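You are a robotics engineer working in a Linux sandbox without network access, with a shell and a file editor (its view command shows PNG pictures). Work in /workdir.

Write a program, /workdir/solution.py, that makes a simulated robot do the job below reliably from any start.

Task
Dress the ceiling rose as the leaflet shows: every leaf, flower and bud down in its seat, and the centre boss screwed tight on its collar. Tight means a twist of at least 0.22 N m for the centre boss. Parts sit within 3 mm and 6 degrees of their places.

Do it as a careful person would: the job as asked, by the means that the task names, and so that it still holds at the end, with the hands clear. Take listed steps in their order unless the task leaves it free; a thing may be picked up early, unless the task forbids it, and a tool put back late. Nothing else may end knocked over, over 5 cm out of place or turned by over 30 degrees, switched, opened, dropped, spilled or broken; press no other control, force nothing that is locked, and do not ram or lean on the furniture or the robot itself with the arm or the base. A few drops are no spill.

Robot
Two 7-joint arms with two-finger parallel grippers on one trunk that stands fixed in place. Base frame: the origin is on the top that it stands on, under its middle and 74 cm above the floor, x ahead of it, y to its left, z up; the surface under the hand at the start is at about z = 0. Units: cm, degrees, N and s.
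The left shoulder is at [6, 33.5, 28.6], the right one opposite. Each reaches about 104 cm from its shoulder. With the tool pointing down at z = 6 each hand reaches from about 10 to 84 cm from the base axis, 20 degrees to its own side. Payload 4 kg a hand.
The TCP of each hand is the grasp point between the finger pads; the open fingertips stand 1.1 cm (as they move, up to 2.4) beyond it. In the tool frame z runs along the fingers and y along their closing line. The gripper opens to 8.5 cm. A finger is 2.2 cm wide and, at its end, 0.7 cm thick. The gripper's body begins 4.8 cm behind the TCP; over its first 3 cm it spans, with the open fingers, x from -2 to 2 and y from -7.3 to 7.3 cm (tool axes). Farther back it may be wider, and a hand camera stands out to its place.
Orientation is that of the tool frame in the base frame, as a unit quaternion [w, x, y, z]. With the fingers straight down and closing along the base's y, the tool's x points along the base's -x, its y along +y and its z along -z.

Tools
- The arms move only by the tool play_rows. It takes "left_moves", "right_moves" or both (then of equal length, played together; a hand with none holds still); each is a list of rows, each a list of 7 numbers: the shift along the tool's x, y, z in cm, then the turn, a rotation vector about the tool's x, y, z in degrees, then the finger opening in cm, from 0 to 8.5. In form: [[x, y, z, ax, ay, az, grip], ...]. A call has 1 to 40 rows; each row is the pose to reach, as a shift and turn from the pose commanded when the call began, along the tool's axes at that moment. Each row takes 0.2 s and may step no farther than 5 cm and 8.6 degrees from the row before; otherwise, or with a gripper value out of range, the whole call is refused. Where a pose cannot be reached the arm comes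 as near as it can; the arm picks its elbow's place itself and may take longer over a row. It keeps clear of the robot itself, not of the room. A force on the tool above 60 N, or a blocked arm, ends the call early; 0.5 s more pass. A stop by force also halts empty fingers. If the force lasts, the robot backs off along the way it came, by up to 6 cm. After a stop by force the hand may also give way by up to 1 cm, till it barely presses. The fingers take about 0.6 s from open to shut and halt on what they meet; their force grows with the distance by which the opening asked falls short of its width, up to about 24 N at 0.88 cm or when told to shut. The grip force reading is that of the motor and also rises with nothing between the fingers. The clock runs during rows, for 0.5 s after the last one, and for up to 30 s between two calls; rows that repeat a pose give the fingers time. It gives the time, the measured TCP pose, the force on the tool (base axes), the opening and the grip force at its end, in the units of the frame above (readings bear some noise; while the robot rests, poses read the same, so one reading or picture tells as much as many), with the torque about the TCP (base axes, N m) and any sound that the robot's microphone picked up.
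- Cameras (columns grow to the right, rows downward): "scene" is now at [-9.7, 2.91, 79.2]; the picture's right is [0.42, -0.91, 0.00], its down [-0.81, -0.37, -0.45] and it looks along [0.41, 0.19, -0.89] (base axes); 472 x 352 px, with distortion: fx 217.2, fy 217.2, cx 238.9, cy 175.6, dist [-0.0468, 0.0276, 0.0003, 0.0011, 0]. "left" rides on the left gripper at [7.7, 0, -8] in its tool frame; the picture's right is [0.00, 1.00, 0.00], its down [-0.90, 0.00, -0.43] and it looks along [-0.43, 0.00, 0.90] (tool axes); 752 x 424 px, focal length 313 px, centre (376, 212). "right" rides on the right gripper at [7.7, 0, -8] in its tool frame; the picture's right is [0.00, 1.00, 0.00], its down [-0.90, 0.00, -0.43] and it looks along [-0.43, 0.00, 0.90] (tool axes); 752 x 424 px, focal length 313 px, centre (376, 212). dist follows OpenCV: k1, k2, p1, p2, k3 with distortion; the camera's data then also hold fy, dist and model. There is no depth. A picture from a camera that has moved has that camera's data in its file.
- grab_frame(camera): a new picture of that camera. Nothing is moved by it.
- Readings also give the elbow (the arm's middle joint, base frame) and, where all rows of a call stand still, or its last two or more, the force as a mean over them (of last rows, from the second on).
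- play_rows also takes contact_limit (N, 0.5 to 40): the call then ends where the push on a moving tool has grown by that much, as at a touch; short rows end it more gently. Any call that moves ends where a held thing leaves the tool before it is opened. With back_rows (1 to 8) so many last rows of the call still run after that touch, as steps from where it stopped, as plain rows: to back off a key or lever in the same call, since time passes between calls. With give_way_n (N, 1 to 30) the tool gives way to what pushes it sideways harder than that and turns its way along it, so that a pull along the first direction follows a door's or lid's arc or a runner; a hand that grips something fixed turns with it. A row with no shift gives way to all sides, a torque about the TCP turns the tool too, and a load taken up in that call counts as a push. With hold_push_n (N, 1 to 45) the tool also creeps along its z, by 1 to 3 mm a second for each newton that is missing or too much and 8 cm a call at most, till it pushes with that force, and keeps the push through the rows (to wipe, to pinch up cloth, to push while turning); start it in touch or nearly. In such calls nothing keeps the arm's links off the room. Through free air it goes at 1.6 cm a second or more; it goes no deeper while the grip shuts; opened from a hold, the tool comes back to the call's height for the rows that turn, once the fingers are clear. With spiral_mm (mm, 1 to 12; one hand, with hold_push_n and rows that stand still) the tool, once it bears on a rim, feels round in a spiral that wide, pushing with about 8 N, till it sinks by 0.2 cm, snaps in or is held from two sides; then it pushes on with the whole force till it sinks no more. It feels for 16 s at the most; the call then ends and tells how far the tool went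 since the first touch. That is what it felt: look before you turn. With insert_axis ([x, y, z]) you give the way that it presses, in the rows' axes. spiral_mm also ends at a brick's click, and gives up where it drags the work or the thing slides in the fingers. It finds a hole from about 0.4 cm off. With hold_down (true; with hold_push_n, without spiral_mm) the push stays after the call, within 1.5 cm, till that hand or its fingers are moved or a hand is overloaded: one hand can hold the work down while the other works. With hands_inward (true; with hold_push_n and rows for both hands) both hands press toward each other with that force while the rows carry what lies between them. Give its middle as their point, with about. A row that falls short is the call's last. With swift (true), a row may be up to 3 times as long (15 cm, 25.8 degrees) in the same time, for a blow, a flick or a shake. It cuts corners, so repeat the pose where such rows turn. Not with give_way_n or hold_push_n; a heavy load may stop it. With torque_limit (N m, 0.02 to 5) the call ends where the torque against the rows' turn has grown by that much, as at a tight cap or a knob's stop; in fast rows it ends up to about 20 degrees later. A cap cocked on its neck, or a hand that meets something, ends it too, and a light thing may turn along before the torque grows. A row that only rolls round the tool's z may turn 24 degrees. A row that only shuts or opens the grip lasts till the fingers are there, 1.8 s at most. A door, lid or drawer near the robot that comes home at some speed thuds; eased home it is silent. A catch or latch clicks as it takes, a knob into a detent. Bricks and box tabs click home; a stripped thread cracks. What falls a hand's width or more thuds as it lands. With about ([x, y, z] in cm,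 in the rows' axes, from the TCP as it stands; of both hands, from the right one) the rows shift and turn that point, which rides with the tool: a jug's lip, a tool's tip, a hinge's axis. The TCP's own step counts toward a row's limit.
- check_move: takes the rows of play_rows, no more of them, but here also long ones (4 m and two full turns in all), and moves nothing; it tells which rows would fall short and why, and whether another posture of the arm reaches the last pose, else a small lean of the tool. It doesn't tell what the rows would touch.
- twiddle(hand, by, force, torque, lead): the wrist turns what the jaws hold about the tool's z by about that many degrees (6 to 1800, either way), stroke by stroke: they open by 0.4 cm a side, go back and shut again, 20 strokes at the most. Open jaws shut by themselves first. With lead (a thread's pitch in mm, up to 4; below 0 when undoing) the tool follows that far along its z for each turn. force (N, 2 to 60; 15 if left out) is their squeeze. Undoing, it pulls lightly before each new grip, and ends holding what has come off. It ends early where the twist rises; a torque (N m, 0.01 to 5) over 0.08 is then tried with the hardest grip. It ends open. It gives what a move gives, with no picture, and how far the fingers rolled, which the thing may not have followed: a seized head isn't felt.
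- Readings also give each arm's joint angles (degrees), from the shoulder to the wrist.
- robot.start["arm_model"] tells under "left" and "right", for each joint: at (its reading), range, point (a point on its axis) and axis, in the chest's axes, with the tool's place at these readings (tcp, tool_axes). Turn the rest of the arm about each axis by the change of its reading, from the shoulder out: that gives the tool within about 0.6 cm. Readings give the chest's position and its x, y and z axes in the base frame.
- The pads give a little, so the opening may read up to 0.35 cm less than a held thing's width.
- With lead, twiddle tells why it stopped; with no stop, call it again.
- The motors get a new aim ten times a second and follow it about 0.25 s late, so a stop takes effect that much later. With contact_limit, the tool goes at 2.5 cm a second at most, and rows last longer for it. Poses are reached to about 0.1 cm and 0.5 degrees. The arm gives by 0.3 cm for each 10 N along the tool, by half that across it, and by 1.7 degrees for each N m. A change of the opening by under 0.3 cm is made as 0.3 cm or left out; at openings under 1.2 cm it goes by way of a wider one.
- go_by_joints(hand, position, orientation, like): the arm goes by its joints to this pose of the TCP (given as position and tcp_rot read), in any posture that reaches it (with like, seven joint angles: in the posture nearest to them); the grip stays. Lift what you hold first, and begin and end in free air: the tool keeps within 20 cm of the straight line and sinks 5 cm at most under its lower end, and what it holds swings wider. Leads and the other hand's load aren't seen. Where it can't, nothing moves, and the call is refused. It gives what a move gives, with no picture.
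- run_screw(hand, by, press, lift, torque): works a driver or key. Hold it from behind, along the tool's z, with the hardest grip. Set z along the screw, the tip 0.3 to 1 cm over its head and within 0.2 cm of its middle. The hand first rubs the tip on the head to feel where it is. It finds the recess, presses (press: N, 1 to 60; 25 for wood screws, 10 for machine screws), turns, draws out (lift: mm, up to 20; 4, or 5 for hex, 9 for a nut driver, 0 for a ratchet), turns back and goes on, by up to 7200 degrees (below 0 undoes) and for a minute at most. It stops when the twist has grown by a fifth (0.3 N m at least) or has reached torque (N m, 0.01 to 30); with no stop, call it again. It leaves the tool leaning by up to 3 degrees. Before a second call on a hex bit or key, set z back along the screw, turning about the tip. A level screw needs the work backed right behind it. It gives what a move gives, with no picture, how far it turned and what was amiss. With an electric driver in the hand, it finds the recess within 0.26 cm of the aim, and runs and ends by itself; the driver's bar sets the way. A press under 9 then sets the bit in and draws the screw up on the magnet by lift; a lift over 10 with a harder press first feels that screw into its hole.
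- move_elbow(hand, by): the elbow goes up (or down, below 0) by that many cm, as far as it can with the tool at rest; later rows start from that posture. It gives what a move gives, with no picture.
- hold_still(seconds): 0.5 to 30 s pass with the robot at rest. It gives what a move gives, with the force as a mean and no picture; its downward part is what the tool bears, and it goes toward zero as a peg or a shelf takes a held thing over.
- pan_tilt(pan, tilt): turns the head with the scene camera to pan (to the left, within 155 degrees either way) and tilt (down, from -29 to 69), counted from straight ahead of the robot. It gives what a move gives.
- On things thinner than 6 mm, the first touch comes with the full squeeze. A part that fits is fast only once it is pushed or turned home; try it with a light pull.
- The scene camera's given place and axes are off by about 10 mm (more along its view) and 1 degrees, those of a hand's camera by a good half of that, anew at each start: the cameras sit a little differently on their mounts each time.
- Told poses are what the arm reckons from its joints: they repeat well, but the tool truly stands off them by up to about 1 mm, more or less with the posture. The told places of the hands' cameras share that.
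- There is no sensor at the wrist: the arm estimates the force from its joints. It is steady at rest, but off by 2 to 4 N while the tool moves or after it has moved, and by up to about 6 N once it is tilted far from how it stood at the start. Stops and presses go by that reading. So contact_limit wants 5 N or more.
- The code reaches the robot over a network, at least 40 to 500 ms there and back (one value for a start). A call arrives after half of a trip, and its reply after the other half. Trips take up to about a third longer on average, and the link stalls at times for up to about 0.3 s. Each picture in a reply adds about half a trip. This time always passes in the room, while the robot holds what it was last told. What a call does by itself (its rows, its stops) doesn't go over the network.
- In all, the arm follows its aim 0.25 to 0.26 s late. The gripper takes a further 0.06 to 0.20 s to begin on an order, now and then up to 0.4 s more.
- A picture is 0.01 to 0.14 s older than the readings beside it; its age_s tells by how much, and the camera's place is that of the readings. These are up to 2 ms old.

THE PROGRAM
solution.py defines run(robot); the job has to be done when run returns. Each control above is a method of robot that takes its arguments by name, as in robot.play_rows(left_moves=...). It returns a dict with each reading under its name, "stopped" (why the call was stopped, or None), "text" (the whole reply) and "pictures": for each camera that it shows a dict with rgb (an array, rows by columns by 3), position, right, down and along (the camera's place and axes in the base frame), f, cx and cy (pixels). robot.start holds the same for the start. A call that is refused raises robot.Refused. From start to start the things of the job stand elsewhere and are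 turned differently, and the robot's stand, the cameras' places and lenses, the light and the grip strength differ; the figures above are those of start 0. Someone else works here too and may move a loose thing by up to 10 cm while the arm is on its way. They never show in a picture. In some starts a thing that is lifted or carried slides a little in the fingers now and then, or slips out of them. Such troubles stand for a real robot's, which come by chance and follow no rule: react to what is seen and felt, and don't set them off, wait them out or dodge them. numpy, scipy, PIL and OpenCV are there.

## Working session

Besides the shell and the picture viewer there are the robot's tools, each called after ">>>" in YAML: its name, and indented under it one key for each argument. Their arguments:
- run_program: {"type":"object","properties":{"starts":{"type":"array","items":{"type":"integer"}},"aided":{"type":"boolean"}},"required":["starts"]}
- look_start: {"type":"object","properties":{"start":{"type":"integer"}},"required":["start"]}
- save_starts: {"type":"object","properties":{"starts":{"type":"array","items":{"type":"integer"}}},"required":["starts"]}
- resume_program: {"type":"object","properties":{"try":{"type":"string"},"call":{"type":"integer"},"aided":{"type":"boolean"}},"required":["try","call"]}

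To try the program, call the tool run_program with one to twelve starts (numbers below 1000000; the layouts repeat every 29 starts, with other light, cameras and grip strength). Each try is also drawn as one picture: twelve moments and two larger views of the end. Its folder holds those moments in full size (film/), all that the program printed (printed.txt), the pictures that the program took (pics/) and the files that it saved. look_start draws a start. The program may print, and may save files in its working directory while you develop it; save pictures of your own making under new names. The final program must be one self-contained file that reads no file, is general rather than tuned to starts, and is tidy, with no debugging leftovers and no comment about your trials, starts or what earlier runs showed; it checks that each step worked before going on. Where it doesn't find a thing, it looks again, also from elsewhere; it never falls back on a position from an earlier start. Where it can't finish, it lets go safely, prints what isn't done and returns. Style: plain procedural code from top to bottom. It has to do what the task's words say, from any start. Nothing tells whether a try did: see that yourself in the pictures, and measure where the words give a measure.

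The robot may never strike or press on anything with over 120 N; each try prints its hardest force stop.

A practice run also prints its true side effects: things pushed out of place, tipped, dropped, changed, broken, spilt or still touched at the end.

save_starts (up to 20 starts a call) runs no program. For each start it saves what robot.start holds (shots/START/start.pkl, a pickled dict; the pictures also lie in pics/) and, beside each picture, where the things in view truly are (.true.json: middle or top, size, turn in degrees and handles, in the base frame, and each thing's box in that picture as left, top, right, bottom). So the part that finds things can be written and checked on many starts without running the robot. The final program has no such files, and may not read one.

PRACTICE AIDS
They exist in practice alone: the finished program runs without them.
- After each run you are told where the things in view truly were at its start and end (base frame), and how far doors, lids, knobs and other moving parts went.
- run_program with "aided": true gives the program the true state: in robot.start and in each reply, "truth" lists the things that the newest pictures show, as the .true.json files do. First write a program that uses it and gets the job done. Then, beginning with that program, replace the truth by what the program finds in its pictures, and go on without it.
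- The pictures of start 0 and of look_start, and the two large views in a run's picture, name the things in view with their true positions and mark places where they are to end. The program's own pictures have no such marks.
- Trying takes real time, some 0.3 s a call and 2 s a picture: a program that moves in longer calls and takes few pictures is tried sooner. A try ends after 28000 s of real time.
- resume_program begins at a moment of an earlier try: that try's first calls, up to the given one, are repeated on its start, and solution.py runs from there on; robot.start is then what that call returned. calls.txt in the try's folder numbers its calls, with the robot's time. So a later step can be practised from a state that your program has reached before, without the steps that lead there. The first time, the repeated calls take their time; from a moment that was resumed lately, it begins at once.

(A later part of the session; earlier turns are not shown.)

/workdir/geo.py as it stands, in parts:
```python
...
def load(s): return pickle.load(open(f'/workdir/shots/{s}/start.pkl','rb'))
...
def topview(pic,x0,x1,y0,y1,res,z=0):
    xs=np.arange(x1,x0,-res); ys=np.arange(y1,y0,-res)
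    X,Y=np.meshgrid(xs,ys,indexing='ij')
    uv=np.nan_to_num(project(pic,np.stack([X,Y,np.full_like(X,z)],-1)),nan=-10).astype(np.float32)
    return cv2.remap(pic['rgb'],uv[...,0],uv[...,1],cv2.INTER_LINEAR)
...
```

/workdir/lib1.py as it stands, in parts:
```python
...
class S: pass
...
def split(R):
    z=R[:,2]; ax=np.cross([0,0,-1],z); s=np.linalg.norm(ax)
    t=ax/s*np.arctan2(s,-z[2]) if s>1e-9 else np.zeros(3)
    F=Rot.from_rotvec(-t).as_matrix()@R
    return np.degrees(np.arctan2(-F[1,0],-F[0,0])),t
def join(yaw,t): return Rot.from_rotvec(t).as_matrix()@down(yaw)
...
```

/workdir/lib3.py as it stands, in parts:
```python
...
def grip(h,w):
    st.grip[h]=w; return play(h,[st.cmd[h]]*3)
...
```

View /workdir/v/a.png

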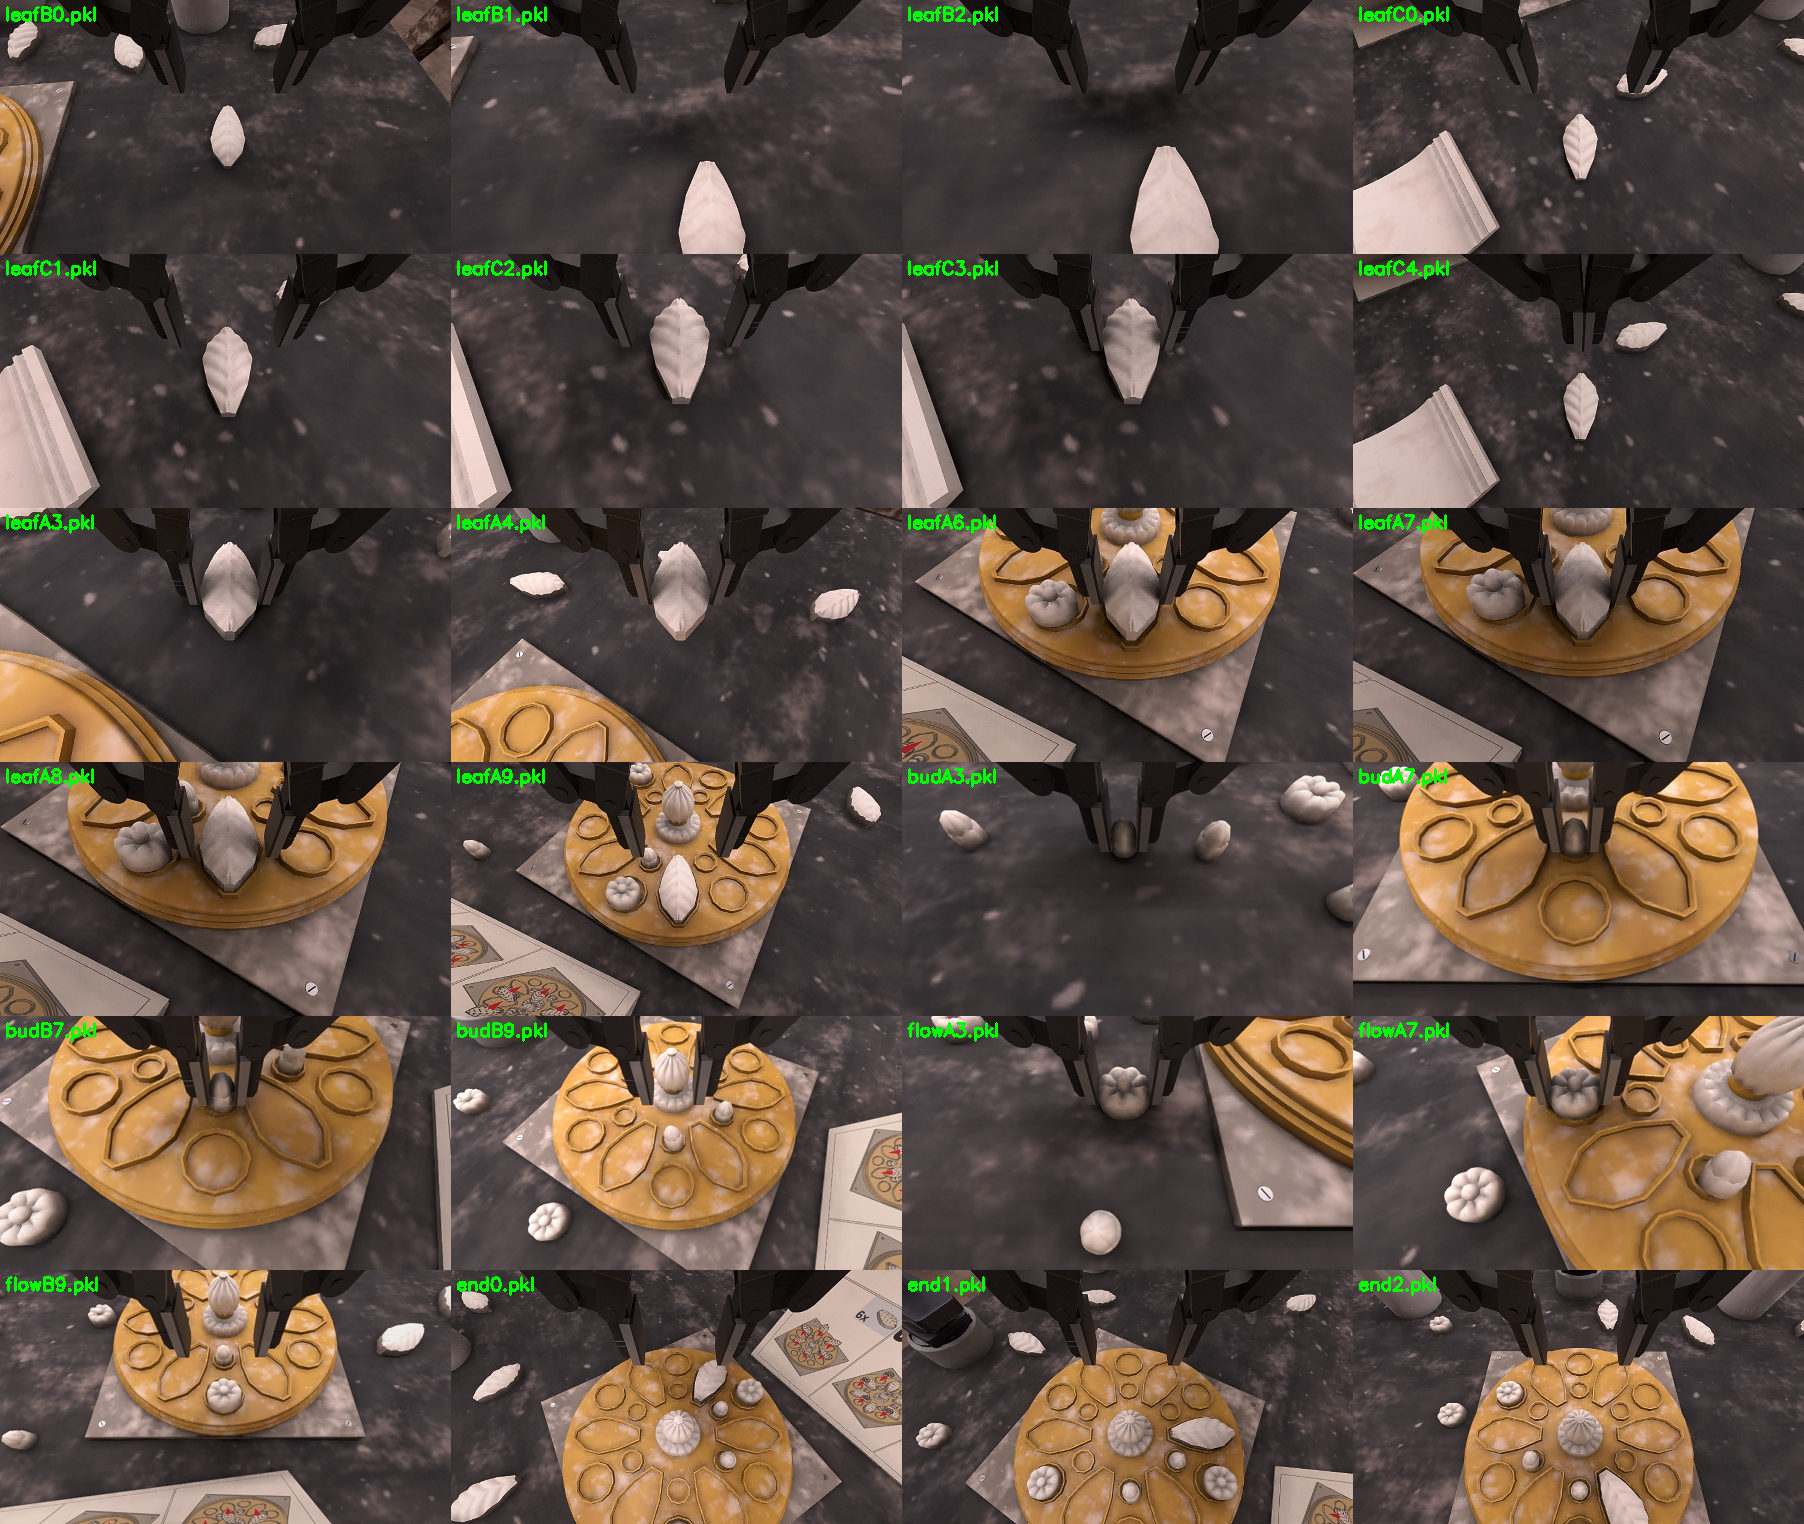

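```bash
cd /workdir; export OMP_NUM_THREADS=1; python3 - <<'E'
from geo import *
import glob
def rose(pic):
    im=topview(pic,-10,80,-60,60,0.5,2.6).astype('f4')+8
    m=((im[...,0]/im[...,2]>2.0)&(im[...,1]/im[...,2]>1.55)).astype('f4')
    k=np.hypot(*np.mgrid[-34:35,-34:35])*0.5
    K=(k<14)*1.0-((k>15)&(k<17))*1.0
    s=cv2.filter2D(m,-1,K/(k<14).sum()); i,j=np.unravel_index(s.argmax(),s.shape)
    return np.array([80-i*.5,60-j*.5]),s.max()
allp=[]
for s in range(29):
    st=load(s); c,sc=rose(st['pictures']['scene'])
    P={}
    for f in glob.glob(f'shots/{s}/pics/*.true.json'):
        d=json.load(open(f))
        for t in (d if isinstance(d,list) else d.get('things',d)): P[tuple(t['centre'])]=t['name']
    Q=np.array(list(P))[:,:2]-c; allp+=[(q[0],q[1],n) for q,n in zip(Q,P.values())]
    print(s,c,round(sc,2),len(P),st['left_position'],st['right_position'],st['head pan, tilt'],np.round(Q.min(0)),np.round(Q.max(0)))
im=np.zeros((800,1200,3),'u1')
for x,y,n in allp: cv2.circle(im,(int(600-y*9),int(350-x*9)),4,{'plaster leaf':(0,255,0),'plaster flower':(0,0,255),'plaster bud':(255,200,0)}.get(n,(255,255,255)),-1)
cv2.circle(im,(600,350),126,(0,180,255),1); cv2.imwrite('v/a.png',im)
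print({k:(v if k!='joints' else v[:2]) for k,v in st['arm_model']['left'].items()})
E
```

```text
0 [29. 24.] 0.81 16 [45.97, 51.54, 26.22] [37.57, 2.31, 31.32] [24.8, 63.5] [-29. -40.] [21. 51.]
1 [33.5 10. ] 0.85 16 [50.52, 39.66, 31.01] [45.08, -8.91, 26.62] [16.1, 59.8] [-28. -49.] [16. 34.]
2 [ 34.5 -10. ] 0.85 16 [45.64, -5.5, 36.4] [36.29, -53.4, 33.81] [-16.4, 64.4] [-30. -40.] [18. 43.]
3 [35.5 11. ] 0.81 16 [46.3, 28.54, 27.35] [43.49, -14.93, 31.19] [6.8, 66.1] [-31. -43.] [19. 44.]
4 [32.5 -0.5] 0.88 16 [45.13, 8.82, 31.32] [36.93, -27.32, 35.73] [2.6, 62.1] [-20. -46.] [26. 46.]
5 [34.  22.5] 0.93 16 [36.7, 50.89, 32.37] [37.54, 2.38, 34.6] [20.1, 63.5] [-27. -40.] [19. 37.]
6 [34.  -8.5] 0.78 16 [45.96, -0.94, 36.3] [41.65, -56.22, 32.68] [-13.2, 63.5] [-21. -44.] [22. 40.]
7 [34.5 -9.5] 0.93 16 [45.6, -5.72, 36.31] [46.91, -45.47, 29.34] [-9.4, 66.1] [-29. -43.] [19. 45.]
8 [33.5  0.5] 0.91 16 [42.67, 17.09, 28.43] [46.4, -28.28, 34.48] [7.4, 63.2] [-28. -40.] [19. 50.]
9 [34.5 -0.5] 0.77 16 [53.85, 7.33, 34.01] [37.66, -26.4, 35.17] [-3.7, 68.8] [-28. -44.] [22. 42.]
10 [33.5 10. ] 0.89 16 [49.79, 48.09, 30.79] [37.62, -0.14, 34.36] [13.0, 61.1] [-21. -38.] [20. 46.]
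11 [32.5  2.5] 0.8 16 [45.62, 6.19, 36.42] [46.39, -28.37, 34.24] [3.5, 66.0] [-22. -45.] [18. 37.]
12 [24.  20.5] 0.86 16 [42.41, 52.25, 26.27] [37.23, 5.68, 27.07] [18.9, 66.5] [-28. -50.] [20. 47.]
13 [32.5 19.5] 0.9 16 [40.96, 63.08, 32.16] [37.56, 1.51, 33.01] [33.6, 64.1] [-23. -36.] [21. 47.]
14 [34.5 -2. ] 0.87 16 [54.16, 4.63, 30.6] [36.44, -28.01, 34.55] [2.3, 63.3] [-24. -43.] [24. 43.]
15 [19. 14.] 0.87 16 [45.56, 55.21, 28.55] [37.4, 4.31, 33.12] [27.2, 68.8] [-26. -34.] [25. 51.]
16 [ 31.5 -10. ] 0.89 16 [45.97, -2.32, 36.29] [46.23, -48.0, 35.06] [-8.4, 62.7] [-22. -44.] [23. 49.]
17 [32.   1.5] 0.92 16 [44.69, 10.88, 28.11] [45.13, -30.34, 29.14] [-0.3, 64.7] [-23. -44.] [20. 44.]
18 [34.5  0. ] 0.86 16 [41.95, 18.87, 29.89] [47.06, -27.19, 32.13] [0.3, 63.0] [-28. -43.] [22. 48.]
19 [ 33. -18.] 0.91 16 [45.88, -3.38, 36.34] [41.5, -62.79, 31.24] [-17.8, 62.6] [-28. -49.] [21. 44.]
20 [ 27. -14.] 0.89 16 [45.19, -8.58, 27.34] [44.62, -60.59, 26.44] [-17.2, 65.7] [-25. -49.] [24. 47.]
21 [35. 20.] 0.9 16 [43.17, 61.61, 26.37] [37.51, 3.55, 32.7] [23.0, 62.8] [-25. -44.] [15. 30.]
22 [34.5 -0.5] 0.95 16 [45.98, 0.47, 36.34] [38.7, -38.14, 34.64] [1.0, 65.0] [-26. -37.] [18. 40.]
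23 [35.  0.] 0.87 16 [43.31, 15.55, 34.13] [42.88, -16.6, 29.82] [-2.5, 60.8] [-22. -46.] [26. 44.]
24 [30.5  9.5] 0.86 16 [51.43, 29.18, 28.9] [49.34, -22.84, 31.49] [13.0, 62.1] [-26. -40.] [20. 43.]
25 [31.  10.5] 0.82 16 [49.06, 23.42, 26.8] [45.21, -8.36, 34.84] [18.8, 68.8] [-21. -44.] [24. 46.]
26 [31.5  3.5] 0.81 16 [43.85, 13.79, 33.12] [49.9, -21.55, 28.5] [12.9, 66.7] [-20. -40.] [21. 51.]
27 [34.   9.5] 0.9 16 [53.59, 8.88, 25.4] [47.88, -35.84, 25.68] [21.3, 66.7] [-26. -41.] [21. 42.]
28 [33. 12.] 0.86 16 [50.28, 33.27, 29.51] [43.31, -15.36, 33.47] [10.6, 63.6] [-23. -49.] [20. 37.]
{'at': [40.71, 28.03, 64.92, 86.85, -25.48, 81.28, -154.51], 'range': [[-175.0, 175.0], [-126.0, 126.0], [-175.0, 175.0], [2.0, 145.0], [-175.0, 175.0], [-117.0, 117.0], [-175.0, 175.0]], 'point': [[6.0, 33.0, -12.83], [6.35, 33.41, 0.0], [14.26, 27.44, 18.57], [21.96, 20.46, 36.87], [40.78, 28.78, 33.47], [50.24, 33.27, 31.87], [50.26, 33.26, 15.13]], 'axis': [[0.0, 0.0, -1.0], [0.6522, 0.758, 0.0], [0.3562, -0.3065, 0.8827], [-0.3296, 0.8428, 0.4256], [0.8926, 0.425, -0.1504], [-0.4299, 0.9029, 0.0003], [0.0009, 0.0008, -1.0]], 'slides': [False, False, False, False, False, False, False], 'tcp': [50.27, 33.27, 0.92], 'tool_axes': [[-1.0, 0.0005, -0.0009], [0.0005, 1.0, 0.0008], [0.0009, 0.0008, -1.0]]}
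```

View /workdir/v/a.png

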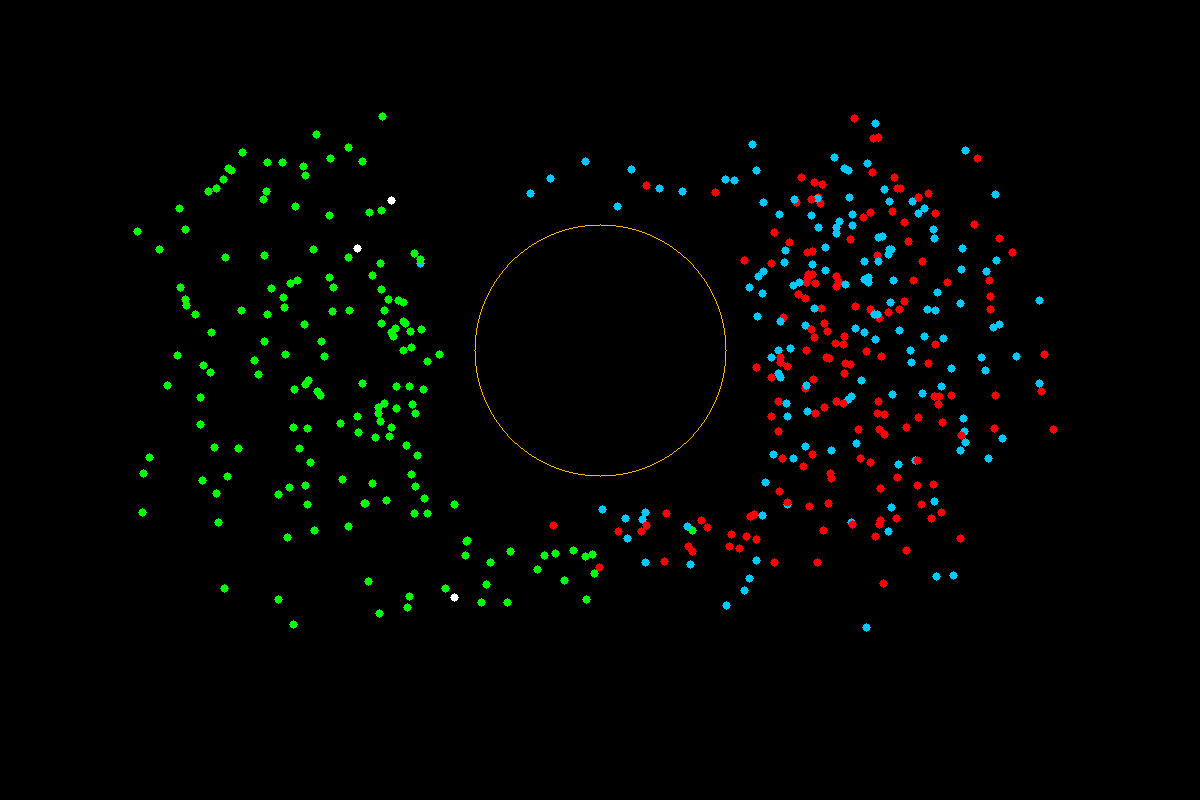

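```bash
mkdir -p /workdir/src && cd /workdir/src && cat > a_head.py <<'E'
"""Dress the ceiling rose in the leaflet's order: collar, boss, buds, leaves, flowers.

Lengths are in cm and angles in degrees. A pose is a 4 x 4 matrix in the base frame.
"""
from types import SimpleNamespace

import cv2
import numpy as np
from scipy.ndimage import gaussian_filter1d, map_coordinates
from scipy.optimize import least_squares
from scipy.spatial.transform import Rotation

HANDS = ("left", "right")
SHOULDER = {"left": np.array([6, 33, 28.57]), "right": np.array([6, -33, 28.57])}
JOINT_SIGN = {"left": np.array([-1, 1, 1, 1, 1, 1, 1]), "right": np.array([1, 1, -1, 1, -1, 1, -1])}
JOINT_LIMIT = np.array([170, 120, 170, 143, 168, 113, 166])
UPPER_ARM, FOREARM, WRIST_TO_TCP = 42.08, 31.44, 30.95
CAMERA_IN_TOOL = np.array([7.7, 0, -8])
OPEN = 8.5
HIGH = 34.0  # a TCP height that clears everything on the table

ROSE_RADIUS, PLATE_HALF, PLATE_TOP, FLOOR, RIM_TOP, STUD_TOP = 14.0, 15.0, 0.6, 2.6, 3.0, 4.8
SEAT_RING = {"bud": (6.4, 0), "leaf": (9.0, 30), "flower": (11.0, 0)}  # radius, first angle


class Unfinished(Exception):
    """The job cannot be carried on."""


# ---------------------------------------------------------------- geometry

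def shift(x=0.0, y=0.0, z=0.0):
    pose = np.eye(4)
    pose[:3, 3] = x, y, z
    return pose


def turn(x=0.0, y=0.0, z=0.0):
    pose = np.eye(4)
    pose[:3, :3] = Rotation.from_rotvec([x, y, z], degrees=True).as_matrix()
    return pose


def offset(six):
    return shift(*six[:3]) @ turn(*six[3:6])


def six_of(pose):
    return np.r_[pose[:3, 3], Rotation.from_matrix(pose[:3, :3]).as_rotvec(degrees=True)]


def between(a, b):
    """Pose b as seen from pose a."""
    return np.linalg.solve(a, b)


def apply(pose, points):
    return np.asarray(points) @ pose[:3, :3].T + pose[:3, 3]


def wrap(angle):
    return (angle + 180) % 360 - 180


def bearing(vector):
    return np.degrees(np.arctan2(vector[1], vector[0]))


def ring(radius, count):
    angles = np.arange(count) * 2 * np.pi / count
    return radius * np.c_[np.cos(angles), np.sin(angles)]


def level(points, z):
    return np.c_[points, np.broadcast_to(z, len(points))]


def apart(a, b):
    """Distance of two poses along the table."""
    return np.hypot(*(a[:2, 3] - b[:2, 3]))


def lean(pose):
    """Angle between a pose's z axis and straight up."""
    return np.degrees(np.arccos(np.clip(pose[2, 2], -1, 1)))


def tool_down(yaw, pitch=0.0):
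    """Fingers down and the camera looking toward yaw; a positive pitch swings the fingers that way."""
    return turn(z=yaw) @ turn(y=180 - pitch)
E
cat > b_arm.py <<'E'


# ---------------------------------------------------------------- the arms' shape and reach

def forward(hand, joints):
    """The tool's pose and the elbow's place at these joint angles."""
    q = joints
    upper = shift(*SHOULDER[hand]) @ turn(z=q[0]) @ turn(y=q[1]) @ turn(z=q[2]) @ shift(z=UPPER_ARM)
    wrist = upper @ turn(y=q[3]) @ shift(z=FOREARM) @ turn(z=q[4]) @ turn(y=q[5]) @ turn(z=q[6] + 180)
    return wrist @ shift(z=WRIST_TO_TCP), upper[:3, 3]


def posture(hand, pose, like=np.zeros(7)):
    """Joint angles that reach the pose with the elbow straight up, or None."""
    wrist = pose[:3, 3] - WRIST_TO_TCP * pose[:3, 2] - SHOULDER[hand]
    span = np.linalg.norm(wrist)
    if not 24.0 < span < 72.6 or np.hypot(*wrist[:2]) < 12:
        return None
    bend = np.degrees(np.arccos((span**2 - UPPER_ARM**2 - FOREARM**2) / (2 * UPPER_ARM * FOREARM)))
    rise = np.degrees(np.arccos((span**2 + UPPER_ARM**2 - FOREARM**2) / (2 * UPPER_ARM * span)))
    arm = [bearing(wrist), np.degrees(np.arccos(wrist[2] / span)) - rise, 0, bend]
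    rest = between(turn(z=arm[0]) @ turn(y=arm[1] + bend), pose)
    roll, fold, spin = bearing(rest[:, 2]), lean(rest), bearing([rest[2, 0], -rest[2, 1]])
    options = [np.r_[arm, roll, fold, spin], np.r_[arm, wrap(roll + 180), -fold, wrap(spin + 180)]]
    options = [q for q in options if (np.abs(q) < JOINT_LIMIT).all()]
    return min(options, key=lambda q: abs(q[4] - like[4]), default=None)


def fingertip(width):
    """How far the fingertips stand beyond the TCP at this opening."""
    return 5.7 * np.sqrt(1 - (width / 11.4 - 0.091) ** 2) - 3.23


def finger_balls(width):
    """Balls (x, y, z, radius) in the tool's frame that fill the two fingers."""
    tip, inner = fingertip(width), width / 2
    one = [(x, inner + 0.35, tip - 0.35, 0.35) for x in (-0.75, 0, 0.75)]
    one += [(x, inner + 0.65, tip - back, 0.65) for x in (-0.45, 0.45) for back in (1.35, 2.2, 3.1)]
    one += [(0, inner + 1.2, tip - 4.2, 1.3), (0, inner + 1.9, tip - 5.6, 1.8), (0, 5.2, -6.3, 2.1)]
    return np.r_[one, np.array(one) * [1, -1, 1, 1]]


def hand_balls(width):
    """The same for fingers, palm, cameras and wrist."""
    body = [(0, 2, -6.9, 2.1), (0, -2, -6.9, 2.1), (0, 0, -12, 3.9), (-3.9, 0, -10, 2), (4.6, 0, -10.5, 2),
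            (8.2, 0, -9.8, 2.3), (5.9, 2.7, -15.5, 2.5), (5.9, -2.7, -15.5, 2.5)]
    return np.r_[finger_balls(width), body, [(0, 0, -back, 4.8) for back in (17, 22, 27, 32)]]


def balls_at(pose, balls):
    return np.c_[apply(pose, balls[:, :3]), balls[:, 3]]


def arm_balls(hand, pose, joints, balls):
    """The hand's balls at this pose together with those of the forearm."""
    wrist, elbow = apply(pose, [0, 0, -WRIST_TO_TCP]), forward(hand, joints)[1]
    return np.r_[balls_at(pose, balls), [[*(wrist + (elbow - wrist) * t), 4.8] for t in (0.25, 0.5, 0.75)]]


def spacing(balls, posts):
    """How far each ball is beside and above each post (x, y, radius, top)."""
    beside = np.hypot(balls[:, None, 0] - posts[:, 0], balls[:, None, 1] - posts[:, 1])
    return beside - balls[:, 3:] - posts[:, 2], balls[:, 2:3] - balls[:, 3:] - posts[:, 3]


def clearance(balls, posts):
    return np.maximum(*spacing(balls, posts)).min()


def lift_needed(balls, posts, margin):
    beside, above = spacing(balls, posts)
    return max(0.0, margin - np.where(beside < margin, above, np.inf).min(), margin - (balls[:, 2] - balls[:, 3]).min())


def park_pose(hand):
    side = np.sign(SHOULDER[hand][1])
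    return shift(*SHOULDER[hand][:2], HIGH + 3) @ turn(z=75 * side) @ shift(32) @ tool_down(180)


def robot_posts(hand):
    """The mast, this arm's own base and the other arm where it is parked."""
    other = HANDS[hand == "left"]
    mast = [(0, 0, 5.2, 5), (5, 0, 3.2, 11), (0, 0, 3.5, 85), (-5, 0, 3.5, 85), (-10, 0, 4, 85)]
    parked = np.linspace(SHOULDER[other][:2], park_pose(other)[:2, 3], 5)
    return np.r_[mast, [(*SHOULDER[hand][:2], 5.5, 36)], [(x, y, 6.5, 75) for x, y in parked]]
E
cat > d_move.py <<'E'


# ---------------------------------------------------------------- moving

def call(job, control, **arguments):
    """Run one of the robot's controls. True if it ran to its end."""
    job.reading = getattr(job.robot, control)(**arguments)
    return not job.reading["stopped"] and not any("out of reach" in key for key in job.reading)


def tool_pose(job, hand):
    w, x, y, z = job.reading[hand + "_tcp_rot"]
    pose = shift(*job.reading[hand + "_position"])
    pose[:3, :3] = Rotation.from_quat([x, y, z, w]).as_matrix()
    return pose


def joint_angles(job, hand):
    return np.array(job.reading[hand + "_joint angles"]) * JOINT_SIGN[hand]


def opening(job, hand):
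    return job.reading[hand + "_width"]


def play(job, hand, steps, **options):
    rows = [[*map(float, step), float(job.grip[hand])] for step in steps]
    return call(job, "play_rows", **{hand + "_moves": rows}, **options)


def set_grip(job, hand, width):
    job.grip[hand] = min(width, OPEN)
    play(job, hand, np.zeros((3, 6)))


def slide(job, hand, goal, pace=3.0, **options):
    """Move the tool straight to the goal, pace cm a row. True if it got there unhindered."""
    step = six_of(between(tool_pose(job, hand), goal))
    count = int(min(38, 1 + max(np.linalg.norm(step[:3]) / pace, np.linalg.norm(step[3:]) / 8)))
    return play(job, hand, [step * min(1, row / count) for row in range(1, count + 3)], **options)


def home_in(job, hand, goal):
    """Slide to the goal and take out what the arm falls short by."""
    for _ in range(4):
        if not slide(job, hand, goal, pace=2.0):
            return False
        if apart(tool_pose(job, hand), goal) < 0.035:
            break
    return True


def route(job, hand, goal, balls, margin):
    """Stops (pose, joints) that lead to the goal, each only as high as the things on the way ask for."""
    start, first = tool_pose(job, hand), joint_angles(job, hand)
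    last = posture(hand, goal, first)
    if last is None:
        return None
    posts = obstacles(job, hand)
    legs = int(1 + (np.abs(last - first) / [14, 12, 20, 16, 25, 25, 50]).max())
    misses = [end[:3, 3] - forward(hand, q)[0][:3, 3] for end, q in ((start, first), (goal, last))]
    samples, lifts = [], []
    for t in np.linspace(0, 1, 6 * legs + 1):
        joints = first + (last - first) * t
        pose = shift(*(misses[0] * (1 - t) + misses[1] * t)) @ forward(hand, joints)[0]
        pose[2, 3] = start[2, 3] * (1 - t) + goal[2, 3] * t
        samples.append((pose, joints))
        lifts.append(lift_needed(arm_balls(hand, pose, joints, balls), posts, margin))
    stops = []
    for index in range(0, len(samples), 6):
        pose, joints = samples[index]
        lift = max(lifts[max(0, index - 6):index + 7])
        raised = [shift(z=lift + more) @ pose for more in (0, 1.5, 3, 6) if pose[2, 3] + lift < HIGH + 12]
        found = [(up, posture(hand, up, joints)) for up in raised]
        found = [(up, q) for up, q in found if q is not None and (index == 0 or np.abs(q - joints)[4:].max() < 70)]
        if index == 0 and raised:
            found = [(raised[0], first)]
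        if not found:
            return None
        stops.append(found[0])
    return stops


def go_by_joints(job, hand, pose, joints):
    x, y, z, w = Rotation.from_matrix(pose[:3, :3]).as_quat().tolist()
    try:
        return call(job, "go_by_joints", hand=hand, position=pose[:3, 3].tolist(), orientation=[w, x, y, z],
                    like=(joints * JOINT_SIGN[hand]).tolist())
    except job.robot.Refused:
        return False


def follow(job, hand, goal, balls, margin):
    stops = route(job, hand, goal, balls, margin)
    if stops is None:
        return False
    if stops[0][0][2, 3] > tool_pose(job, hand)[2, 3] + 0.2 and not slide(job, hand, stops[0][0]):
        return False
    if not all(go_by_joints(job, hand, pose, joints) for pose, joints in stops[1:]):
        return False
    return stops[-1][0][2, 3] < goal[2, 3] + 0.1 or slide(job, hand, goal)


def park(job, hand):
    if hand not in job.parked:
        if not travel(job, hand, park_pose(hand)):
            raise Unfinished(f"the {hand} arm could not get out of the way")
        job.parked.add(hand)


def travel(job, hand, goal, load=None):
    """Take the tool, with the balls of its load, over everything to the goal. True if it got there."""
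    job.parked.discard(hand)
    balls = hand_balls(opening(job, hand))
    if load is not None:
        return follow(job, hand, goal, np.r_[balls, load], 1.0)
    if follow(job, hand, goal, balls, 1.5):
        return True
    halfway = shift(*SHOULDER[hand][:2], HIGH) @ shift(32) @ tool_down(180)
    return follow(job, hand, halfway, balls, 1.5) and follow(job, hand, goal, balls, 1.5)
E
cat > /workdir/tk.py <<'E'
exec(open('src/a_head.py').read()+open('src/b_arm.py').read())
import time
rng=np.random.default_rng(0); t=time.time(); n=0
for i in range(500):
    P=shift(*rng.uniform([0,-20,2],[60,60,30]))@tool_down(rng.uniform(-180,180),rng.uniform(-60,40))
    q=posture('left',P)
    if q is not None:
        n+=1; assert np.abs(forward('left',q)[0]-P).max()<1e-6,(q,forward('left',q)[0],P)
print(n,time.time()-t); print(tool_down(0).round(2),tool_down(0,30).round(2)); print(posture('left',park_pose('left')),park_pose('left')[:3,3],[fingertip(w) for w in (0,2,4,8.5)])
print(posture('left',shift(34.1,0,12)@tool_down(0))*JOINT_SIGN['left'])
E
cd /workdir; python3 tk.py
```

```text
347 0.060347557067871094
[[-1.  0.  0.  0.]
 [ 0.  1.  0.  0.]
 [-0.  0. -1.  0.]
 [ 0.  0.  0.  1.]] [[-0.87  0.    0.5   0.  ]
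 [ 0.    1.    0.    0.  ]
 [-0.5   0.   -0.87  0.  ]
 [ 0.    0.    0.    1.  ]]
[ 7.50000000e+01  9.20043251e-01  0.00000000e+00  9.39965408e+01
 -2.74184554e-16  8.50834159e+01  8.03887472e-15] [14.28220944 63.90962644 37.        ] [np.float64(2.446350086983712), np.float64(2.4496435020166545), np.float64(2.2741575477088225), np.float64(1.0789906370285842)]
[ 4.95851024e+01  2.99035011e+01  0.00000000e+00  1.04752940e+02
 -7.38334024e-15  4.53435591e+01  1.30414898e+02]
```

```bash
cd /workdir/src && cat > c_pic.py <<'E'


# ---------------------------------------------------------------- pictures

def make_shot(picture, mount, hand_in_view):
    """A picture with its camera's corrected pose, and the pixels that the hand's balls leave free."""
    rgb, focal, centre = picture["rgb"], picture["f"], np.array([picture["cx"], picture["cy"]])
    if "dist" in picture:
        lens = np.array([[focal, 0, centre[0]], [0, picture["fy"], centre[1]], [0, 0, 1]])
        rgb = cv2.undistort(np.ascontiguousarray(rgb), lens, np.array(picture["dist"], float))
    told = shift(*picture["position"])
    told[:3, :3] = Rotation.from_matrix(np.c_[picture["right"], picture["down"], picture["along"]]).as_matrix()
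    red, green, blue = cv2.split(cv2.GaussianBlur(rgb.astype(np.float32), (0, 0), 0.6) + 3)
    tint = cv2.GaussianBlur(blue, (0, 0), 0.8) / cv2.GaussianBlur(red, (0, 0), 0.8)
    shot = SimpleNamespace(told=told, pose=told @ mount, focal=focal, centre=centre - 0.5, red=red, tint=tint,
                           grey=(red + green + blue) / 3, free=np.ones(red.shape, np.uint8))
    for *place, radius in hand_in_view:
        depth = apply(np.linalg.inv(shot.pose), place)[2]
        if depth > 2:
            pixel = project(shot, np.array(place)).round().astype(int)
            cv2.circle(shot.free, pixel.tolist(), int(focal * (1.15 * radius + 0.15) / depth), 0, -1)
    return shot


def project(shot, points):
    local = (points - shot.pose[:3, 3]) @ shot.pose[:3, :3]
    return shot.centre + shot.focal * local[..., :2] / np.maximum(local[..., 2:], 0.05)


def back_project(shot, pixels, z):
    """Where the rays through these pixels meet the level z."""
    rays = level((np.reshape(pixels, (-1, 2)) - shot.centre) / shot.focal, 1) @ shot.pose[:3, :3].T
    return shot.pose[:3, 3] + rays * (z - shot.pose[2, 3]) / np.minimum(rays[:, 2:], -0.02)


def sample(image, pixels):
    """The image's values at these pixels, 0 outside it."""
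    return map_coordinates(image, [pixels[..., 1], pixels[..., 0]], np.float32, order=1)


def in_view(shot, pixels):
    return sample(shot.free, pixels) > 0.99


def floor_grid(middle, half, step, z):
    along = np.arange(-half, half + step / 2, step)
    return np.stack(np.broadcast_arrays(middle[0] + along[:, None], middle[1] + along, z), -1)


def peaks(scores):
    """Place of each row's greatest score, to a fraction of a column, and that score (0 at a row's end)."""
    best = scores.argmax(1)
    inner = np.clip(best, 1, scores.shape[1] - 2)
    before, top, after = (scores[np.arange(len(scores)), inner + k] for k in (-1, 0, 1))
    fraction = (before - after) / np.minimum(2 * (before - 2 * top + after), -1e-9)
    return inner + np.clip(fraction, -0.5, 0.5), np.where(best == inner, top, 0)


def mark_misses(shot, pose, marks):
    """Marks are (points of a model, directions in the picture, pixels): how many pixels each is off."""
    points, normals, pixels = marks
    return ((project(shot, apply(pose, points)) - pixels) * normals).sum(1)


def solve(misses, prior, slack, noise):
    """The numbers that leave the least misses, each held to its prior within about its slack."""
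    def residuals(numbers):
        miss = misses(prior + numbers * slack) / noise
        return np.r_[miss / (1 + (miss / 2) ** 2) ** 0.25, 2 * numbers]
    return prior + slack * least_squares(residuals, np.zeros(len(prior)), method="lm", max_nfev=12 * len(prior)).x


# ---------------------------------------------------------------- the rose

def seat_poses(kind):
    """The places of one kind of part, in the frame of the rose."""
    if kind in ("collar", "boss"):
        return [shift(z=FLOOR + (kind == "boss") * HEIGHT["collar"])]
    radius, first = SEAT_RING[kind]
    return [turn(z=first + 60 * k) @ shift(radius, 0, FLOOR) for k in range(6)]


def mirrored(half):
    return np.r_[half, np.array(half)[::-1] * [1, -1]]


def rim_pieces():
    """Both ends of short straight pieces along the middle of every rim's top."""
    pieces = []
    for kind, corners in RIM.items():
        for seat in seat_poses(kind):
            points = apply(seat, level(corners, RIM_TOP - FLOOR))
            for a, b in zip(points, np.roll(points, -1, 0)):
                cuts = np.linspace(a, b, 2 + int(np.linalg.norm(b - a) / 1.3))
                pieces += zip(cuts[:-1], cuts[1:])
    return np.array(pieces)


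def ochre(shot):
    return ((shot.tint < 0.55) & (shot.red > 40) & (shot.free > 0)).astype(np.float32)


def find_disc(shot, middle, half):
    """The middle of the ochre disc, or None."""
    grid = floor_grid(middle, half + 17, 0.5, FLOOR)
    radius = np.linalg.norm(floor_grid((0, 0), 17, 0.5, 0), axis=2)
    inside, around = radius < ROSE_RADIUS, (radius > 15) & (radius < 17)
    kernel = (inside - 2.0 * around) / inside.sum()
    score = cv2.filter2D(sample(ochre(shot), project(shot, grid)), -1, kernel, borderType=cv2.BORDER_CONSTANT)
    return grid.reshape(-1, 3)[score.argmax(), :2] if score.max() > 0.45 else None


def find_rims(shot, middle):
    """A first pose of the rose, from the dark lines that the rims draw."""
    grid = floor_grid(middle, 17, 0.2, RIM_TOP - 0.2)
    pixels = project(shot, grid)
    light = np.log(sample(shot.red, pixels) + 5)
    usable = cv2.erode(sample(ochre(shot), pixels), np.ones((5, 5)))
    dark = (cv2.GaussianBlur(light, (0, 0), 2.5) - cv2.GaussianBlur(light, (0, 0), 1)) * usable
    found = []
    for yaw in range(-30, 30, 2):
        drawing = np.zeros((141, 141), np.float32)
        cv2.polylines(drawing, (apply(turn(z=yaw), rim_pieces())[..., 1::-1] / 0.2 + 70.5).astype(np.int32), False, 1)
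        match = cv2.matchTemplate(dark, cv2.GaussianBlur(drawing, (0, 0), 1), cv2.TM_CCORR)
        _, score, _, (column, row) = cv2.minMaxLoc(match)
        found.append((score, *grid[row + 70, column + 70, :2], yaw))
    _, x, y, yaw = max(found)
    return shift(x, y) @ turn(z=yaw)


def rim_marks(shot, rose, reach):
    """Where the rims lie in the picture: as dark lines from afar, as bright strips from near by."""
    pieces = rim_pieces()
    along = pieces[:, 1] - pieces[:, 0]
    across = np.cross(along, [0, 0, 1]) / np.linalg.norm(along, axis=1, keepdims=True)
    offsets = np.arange(-reach - 0.25, reach + 0.251, 0.025)
    spots = pieces[:, None, 0] + along[:, None] * np.linspace(0.2, 0.8, 7)[:, None]
    pixels = project(shot, apply(rose, spots[:, :, None] + across[:, None, None] * offsets[:, None]))
    profile = np.log(sample(shot.red, pixels).mean(1) + 5)
    if reach > 0.3:
        score = gaussian_filter1d(profile, 9, order=2, mode="nearest") * 400
    else:
        slope = gaussian_filter1d(profile, 1.2, order=1, mode="nearest") * 8
        rise, fall = np.roll(slope, RIM_HALF, 1), -np.roll(slope, -RIM_HALF, 1)
        score = rise + fall + 2 * np.minimum(rise, fall)
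    place, strength = peaks(score[:, 10:-10])
    good = (strength > 0.08) & (sample(ochre(shot), pixels[:, :, 6:-6]).mean((1, 2)) > 0.9)
    middle = spots[:, 3]
    found = middle + across * (0.025 * place - reach)[:, None]
    ends = project(shot, apply(rose, pieces))
    normals = (ends[:, 1] - ends[:, 0])[:, ::-1] * [1, -1]
    normals /= np.linalg.norm(normals, axis=1, keepdims=True) + 1e-9
    return middle[good], normals[good], project(shot, apply(rose, found[good]))


def fit_rose(shot, rose, slack, reaches):
    """The rose's pose as this one picture shows it, and the marks that agree with it."""
    fitted = rose
    for reach in reaches:
        marks = rim_marks(shot, fitted, reach)
        misses = lambda six: mark_misses(shot, fitted @ offset(six), marks)
        fitted = fitted @ offset(solve(misses, six_of(between(fitted, rose)) * 0, np.array(slack), 4 * reach))
    agree = np.abs(mark_misses(shot, fitted, marks)) < 1.5
    return fitted, tuple(column[agree] for column in marks)


def fit_mount(shots, marks, rose):
    """The camera's true seat on the hand and the rose's pose, from views of the rose all round."""
    def misses(numbers):
        for shot in shots:
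            shot.pose = shot.told @ offset(numbers)
        pose = rose @ shift(*numbers[6:8]) @ turn(*numbers[8:])
        return np.concatenate([mark_misses(shot, pose, seen) for shot, seen in zip(shots, marks)])
    numbers = solve(misses, np.zeros(11), np.array([2, 2, 2, 3, 3, 3, 5, 5, 0.1, 0.1, 5]), 1.0)
    return offset(numbers), rose @ shift(*numbers[6:8]) @ turn(z=numbers[10]), np.median(np.abs(misses(numbers)))
E
cat >> /dev/null <<'E'
E
python3 - <<'E'
s=open('a_head.py').read()
s=s.replace('''

class Unfinished''','''HEIGHT = {"collar": 1.4}
RIM_HALF = 4


class Unfinished''').replace('''

def tool_down''','''

RIM = {"bud": ring(1.25, 10), "flower": ring(2.04, 12),
       "leaf": np.r_[[(-4.04, 0.69), (-1.68, 1.77), (0.56, 2.27), (2.27, 1.81), (4.06, 0.39)], np.array([(-4.04, 0.69), (-1.68, 1.77), (0.56, 2.27), (2.27, 1.81), (4.06, 0.39)])[::-1] * [1, -1]]}


def tool_down''')
open('a_head.py','w').write(s)
E
cd /workdir; cat > dev.py <<'E'
import pickle,glob,time,sys,os
exec(''.join(open(f).read() for f in sorted(glob.glob('/workdir/src/[a-z]_*.py'))))
np.set_printoptions(precision=3,suppress=True,linewidth=200)
def pose_from(l,h):
    return tool_pose(SimpleNamespace(reading=l),h)
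def load_shot(f,mount=np.eye(4)):
    d=pickle.load(open(f,'rb')); h=d['hand']
    if isinstance(d['pic']['rgb'],bytes): d['pic']['rgb']=cv2.imdecode(np.frombuffer(d['pic']['rgb'],'u1'),1)
    if h=='scene': s=make_shot(d['pic'],np.eye(4),[])
    else:
        T=pose_from(d['last'],h)
        s=make_shot(d['pic'],mount,balls_at(T,finger_balls(d['last'][h+'_width']))); s.tool=T; s.width=d['last'][h+'_width']
    s.rgb=d['pic']['rgb']; s.truth=d.get('truth'); s.hand=h; s.name=f; s.last=d['last']
    return s
def canvas(s,k=2):
    im=np.ascontiguousarray(s.rgb[:,:,::-1]).copy(); im[s.free==0]//=2; im[s.free==0,0]+=50
    return cv2.resize(im,None,fx=k,fy=k,interpolation=cv2.INTER_CUBIC)
def dots(im,px,col,k=2,r=1):
    for q in px: cv2.circle(im,tuple(int(round(v*16)) for v in np.clip((q+.5)*k-.5,-1e4,1e4)),r*16,col,-1,cv2.LINE_AA,4)
def poly(im,px,col,k=2,closed=True):
    cv2.polylines(im,[np.round(np.clip((px+.5)*k-.5,-1e4,1e4)*16).astype('i4')],closed,col,1,cv2.LINE_AA,4)
def tile(ims,cols,out='/workdir/v/a.png'):
    ims=list(ims)
    while len(ims)%cols: ims.append(ims[0]*0)
    cv2.imwrite(out,np.vstack([np.hstack(ims[i:i+cols]) for i in range(0,len(ims),cols)]))
E
cat > t1.py <<'E'
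from dev import *
for R,c0 in (('runs/005_start11',(33,2)),('runs/007_start11',(33,2)),('runs/004_start7',(34.5,-9.5))):
    shots=[load_shot(f) for f in sorted(glob.glob(R+'/rose*.pkl'))]
    M=[];S=[]
    for s in shots:
        t=time.time()
        c=find_disc(s,c0,8)
        if c is None: print(s.name,'no disc'); continue
        r0=find_rims(s,c); t1=time.time()
        r,m=fit_rose(s,r0,[1,1,1.5,2,2,3],[0.7,0.5,0.35,0.25,0.15,0.1])
        print(s.name,round(s.pose[2,3]),c,six_of(r0)[[0,1,5]],six_of(r),len(m[0]),np.median(np.abs(mark_misses(s,r,m))).round(2),round(t1-t,2),round(time.time()-t1,2))
        if len(m[0])>100: M.append(m);S.append(s); rr=r0
        s.r,s.m=r,m
    mount,rose,res=fit_mount(S,M,rr); print(six_of(mount),six_of(rose),res)
    for s in S: print('   ',six_of(between(rose,fit_rose(s,rose,[.3,.3,.3,.5,.5,.5],[.25,.15,.1])[0])))
    s=shots[1]; im=canvas(s); r,m=fit_rose(s,rose,[.3,.3,.3,.5,.5,.5],[.25,.15,.1])
    for p in rim_pieces(): poly(im,project(s,apply(r,p)),(255,0,0))
    dots(im,m[2],(0,0,255)); cv2.imwrite(f'v/{R[5:8]}.png',im)
E
export OMP_NUM_THREADS=1; python3 t1.py
```

```text
runs/005_start11/rose00.pkl 33 [34.5  0. ] [34.3 -0.   0. ] [34.487 -0.035 -0.524  2.623  0.629  0.283] 142 0.32 0.12 0.1
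runs/005_start11/rose01.pkl 21 [34.5  0. ] [34.5  0.2  0. ] [34.613 -0.264 -0.657 -0.299  0.487  0.14 ] 92 0.45 0.12 0.09
runs/005_start11/rose02.pkl 18 [35.  -0.5] [34.2 -0.3  0. ] [34.562 -0.279 -0.29   0.357 -0.218  0.33 ] 118 0.3 0.12 0.09
runs/005_start11/rose03.pkl 21 [34.5  0.5] [34.5 -0.1  0. ] [34.657  0.191 -0.614 -1.59  -0.83  -0.018] 95 0.45 0.12 0.09
runs/005_start11/rose04.pkl 25 [34.5  0.5] [34.7  0.5  0. ] [34.568  0.159 -1.35  -1.565  1.366  0.238] 96 0.51 0.12 0.09
runs/005_start11/rose05.pkl 21 [34.   0.5] [34.4  0.1  0. ] [34.219  0.294 -0.592 -1.666 -1.535 -0.525] 68 0.56 0.12 0.09
runs/005_start11/rose06.pkl 18 [34.  1.] [34.2  0.2  0. ] [34.145  0.344 -0.363  0.456  0.162 -0.627] 48 0.38 0.12 0.09
runs/005_start11/rose07.pkl 21 [33.5  0. ] [34.1  0.2  0. ] [33.854  0.232 -0.8   -0.657 -1.537  0.563] 73 0.69 0.12 0.09
runs/005_start11/rose08.pkl 26 [33.5  0. ] [34.1  0.2  0. ] [33.937  0.108 -0.971 -0.613 -1.69   0.059] 107 0.39 0.12 0.09
runs/005_start11/rose09.pkl 33 [34.  0.] [34.2  0.2  0. ] [33.936  0.139 -1.013 -0.267  0.354  0.144] 104 0.41 0.12 0.09
runs/005_start11/rose10.pkl 21 [33.5 -0.5] [34.1 -0.1  0. ] [33.773 -0.204 -0.51   1.228 -0.601  0.331] 112 0.44 0.12 0.09
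runs/005_start11/rose11.pkl 18 [33.5 -0.5] [33.9  0.1  0. ] [33.739 -0.258 -0.314 -0.056 -0.24   0.184] 117 0.28 0.12 0.1
runs/005_start11/rose12.pkl 25 [34.  -0.5] [34.2 -0.1  0. ] [34.108 -0.428 -1.133  0.555  0.378 -0.01 ] 85 0.35 0.13 0.1
[ 0.365 -0.051 -0.62   0.068 -0.419  0.171] [34.112 -0.034  0.     0.     0.    -0.216] 0.8750667115029012
    [-0.001  0.012  0.345 -0.183  0.404  0.059]
    [-0.164  0.019  0.3    0.285  0.866  0.051]
    [-0.221  0.035  0.277  0.583 -0.003  0.003]
    [-0.029  0.083  0.41   0.109  0.13  -0.004]
    [-0.039  0.009  0.243  1.251  0.02  -0.127]
    [ 0.004  0.089  0.229  0.617  0.125 -0.203]
runs/007_start11/rose00.pkl 33 [35.  0.] [34.6  0.2  0. ] [34.602  0.06   0.293 -0.574  0.316 -0.218] 210 0.24 0.12 0.09
runs/007_start11/rose01.pkl 21 [35.5  0. ] [34.7  0.2  0. ] [34.631  0.136 -0.007 -1.258  1.755 -0.303] 112 0.54 0.12 0.09
runs/007_start11/rose02.pkl 18 [35.5  0. ] [34.7  0.2  0. ] [34.46   0.173  0.185 -0.419  0.044 -0.551] 81 0.41 0.12 0.09
runs/007_start11/rose03.pkl 21 [34.5 -1. ] [34.5 -0.4  0. ] [34.421 -0.521 -0.046  0.112  0.708 -0.234] 149 0.47 0.12 0.09
runs/007_start11/rose04.pkl 25 [34.5 -1. ] [34.7 -0.8  0. ] [34.556 -0.636 -0.63  -1.37  -1.738 -0.044] 101 0.36 0.12 0.09
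runs/007_start11/rose05.pkl 21 [33.5 -1. ] [33.9 -0.6  0. ] [33.856 -0.676 -0.409  0.733  0.42  -0.37 ] 79 0.62 0.12 0.09
runs/007_start11/rose06.pkl 18 [33.  -1.5] [33.6 -0.7  0. ] [33.867 -0.306  0.065  2.298  0.233 -0.463] 68 0.54 0.12 0.09
runs/007_start11/rose07.pkl 21 [32.5  0. ] [33.3 -0.   0. ] [33.411 -0.01  -0.453  1.048  0.24  -0.337] 77 0.43 0.12 0.1
runs/007_start11/rose08.pkl 26 [32.5  0. ] [33.5 -0.   0. ] [33.089  0.044 -0.121  0.833  1.407  0.03 ] 176 0.36 0.12 0.09
runs/007_start11/rose09.pkl 21 [33.5  1.5] [33.7  0.5  0. ] [33.67   0.599 -0.533  0.971 -0.206 -0.316] 80 0.41 0.12 0.09
[-0.309 -0.79  -0.23  -0.095  0.395  0.859] [33.922  0.083  0.     0.     0.    -0.836] 0.4303397470719885
    [-0.069 -0.006  0.2    0.165  0.033  0.017]
    [-0.032 -0.015  0.161  0.221  0.065  0.03 ]
    [-0.019  0.028  0.103 -0.046  0.292 -0.065]
    [ 0.03  -0.066  0.185  0.057  0.339  0.079]
    [-0.023  0.036  0.21   0.492  0.235  0.032]Traceback (most recent call last):
  File "/workdir/t1.py", line 3, in <module>
    shots=[load_shot(f) for f in sorted(glob.glob(R+'/rose*.pkl'))]
           ~~~~~~~~~^^^
  File "/workdir/dev.py", line 7, in load_shot
    d=pickle.load(open(f,'rb')); h=d['hand']
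                                   ~^^^^^^^^
KeyError: 'hand'
```

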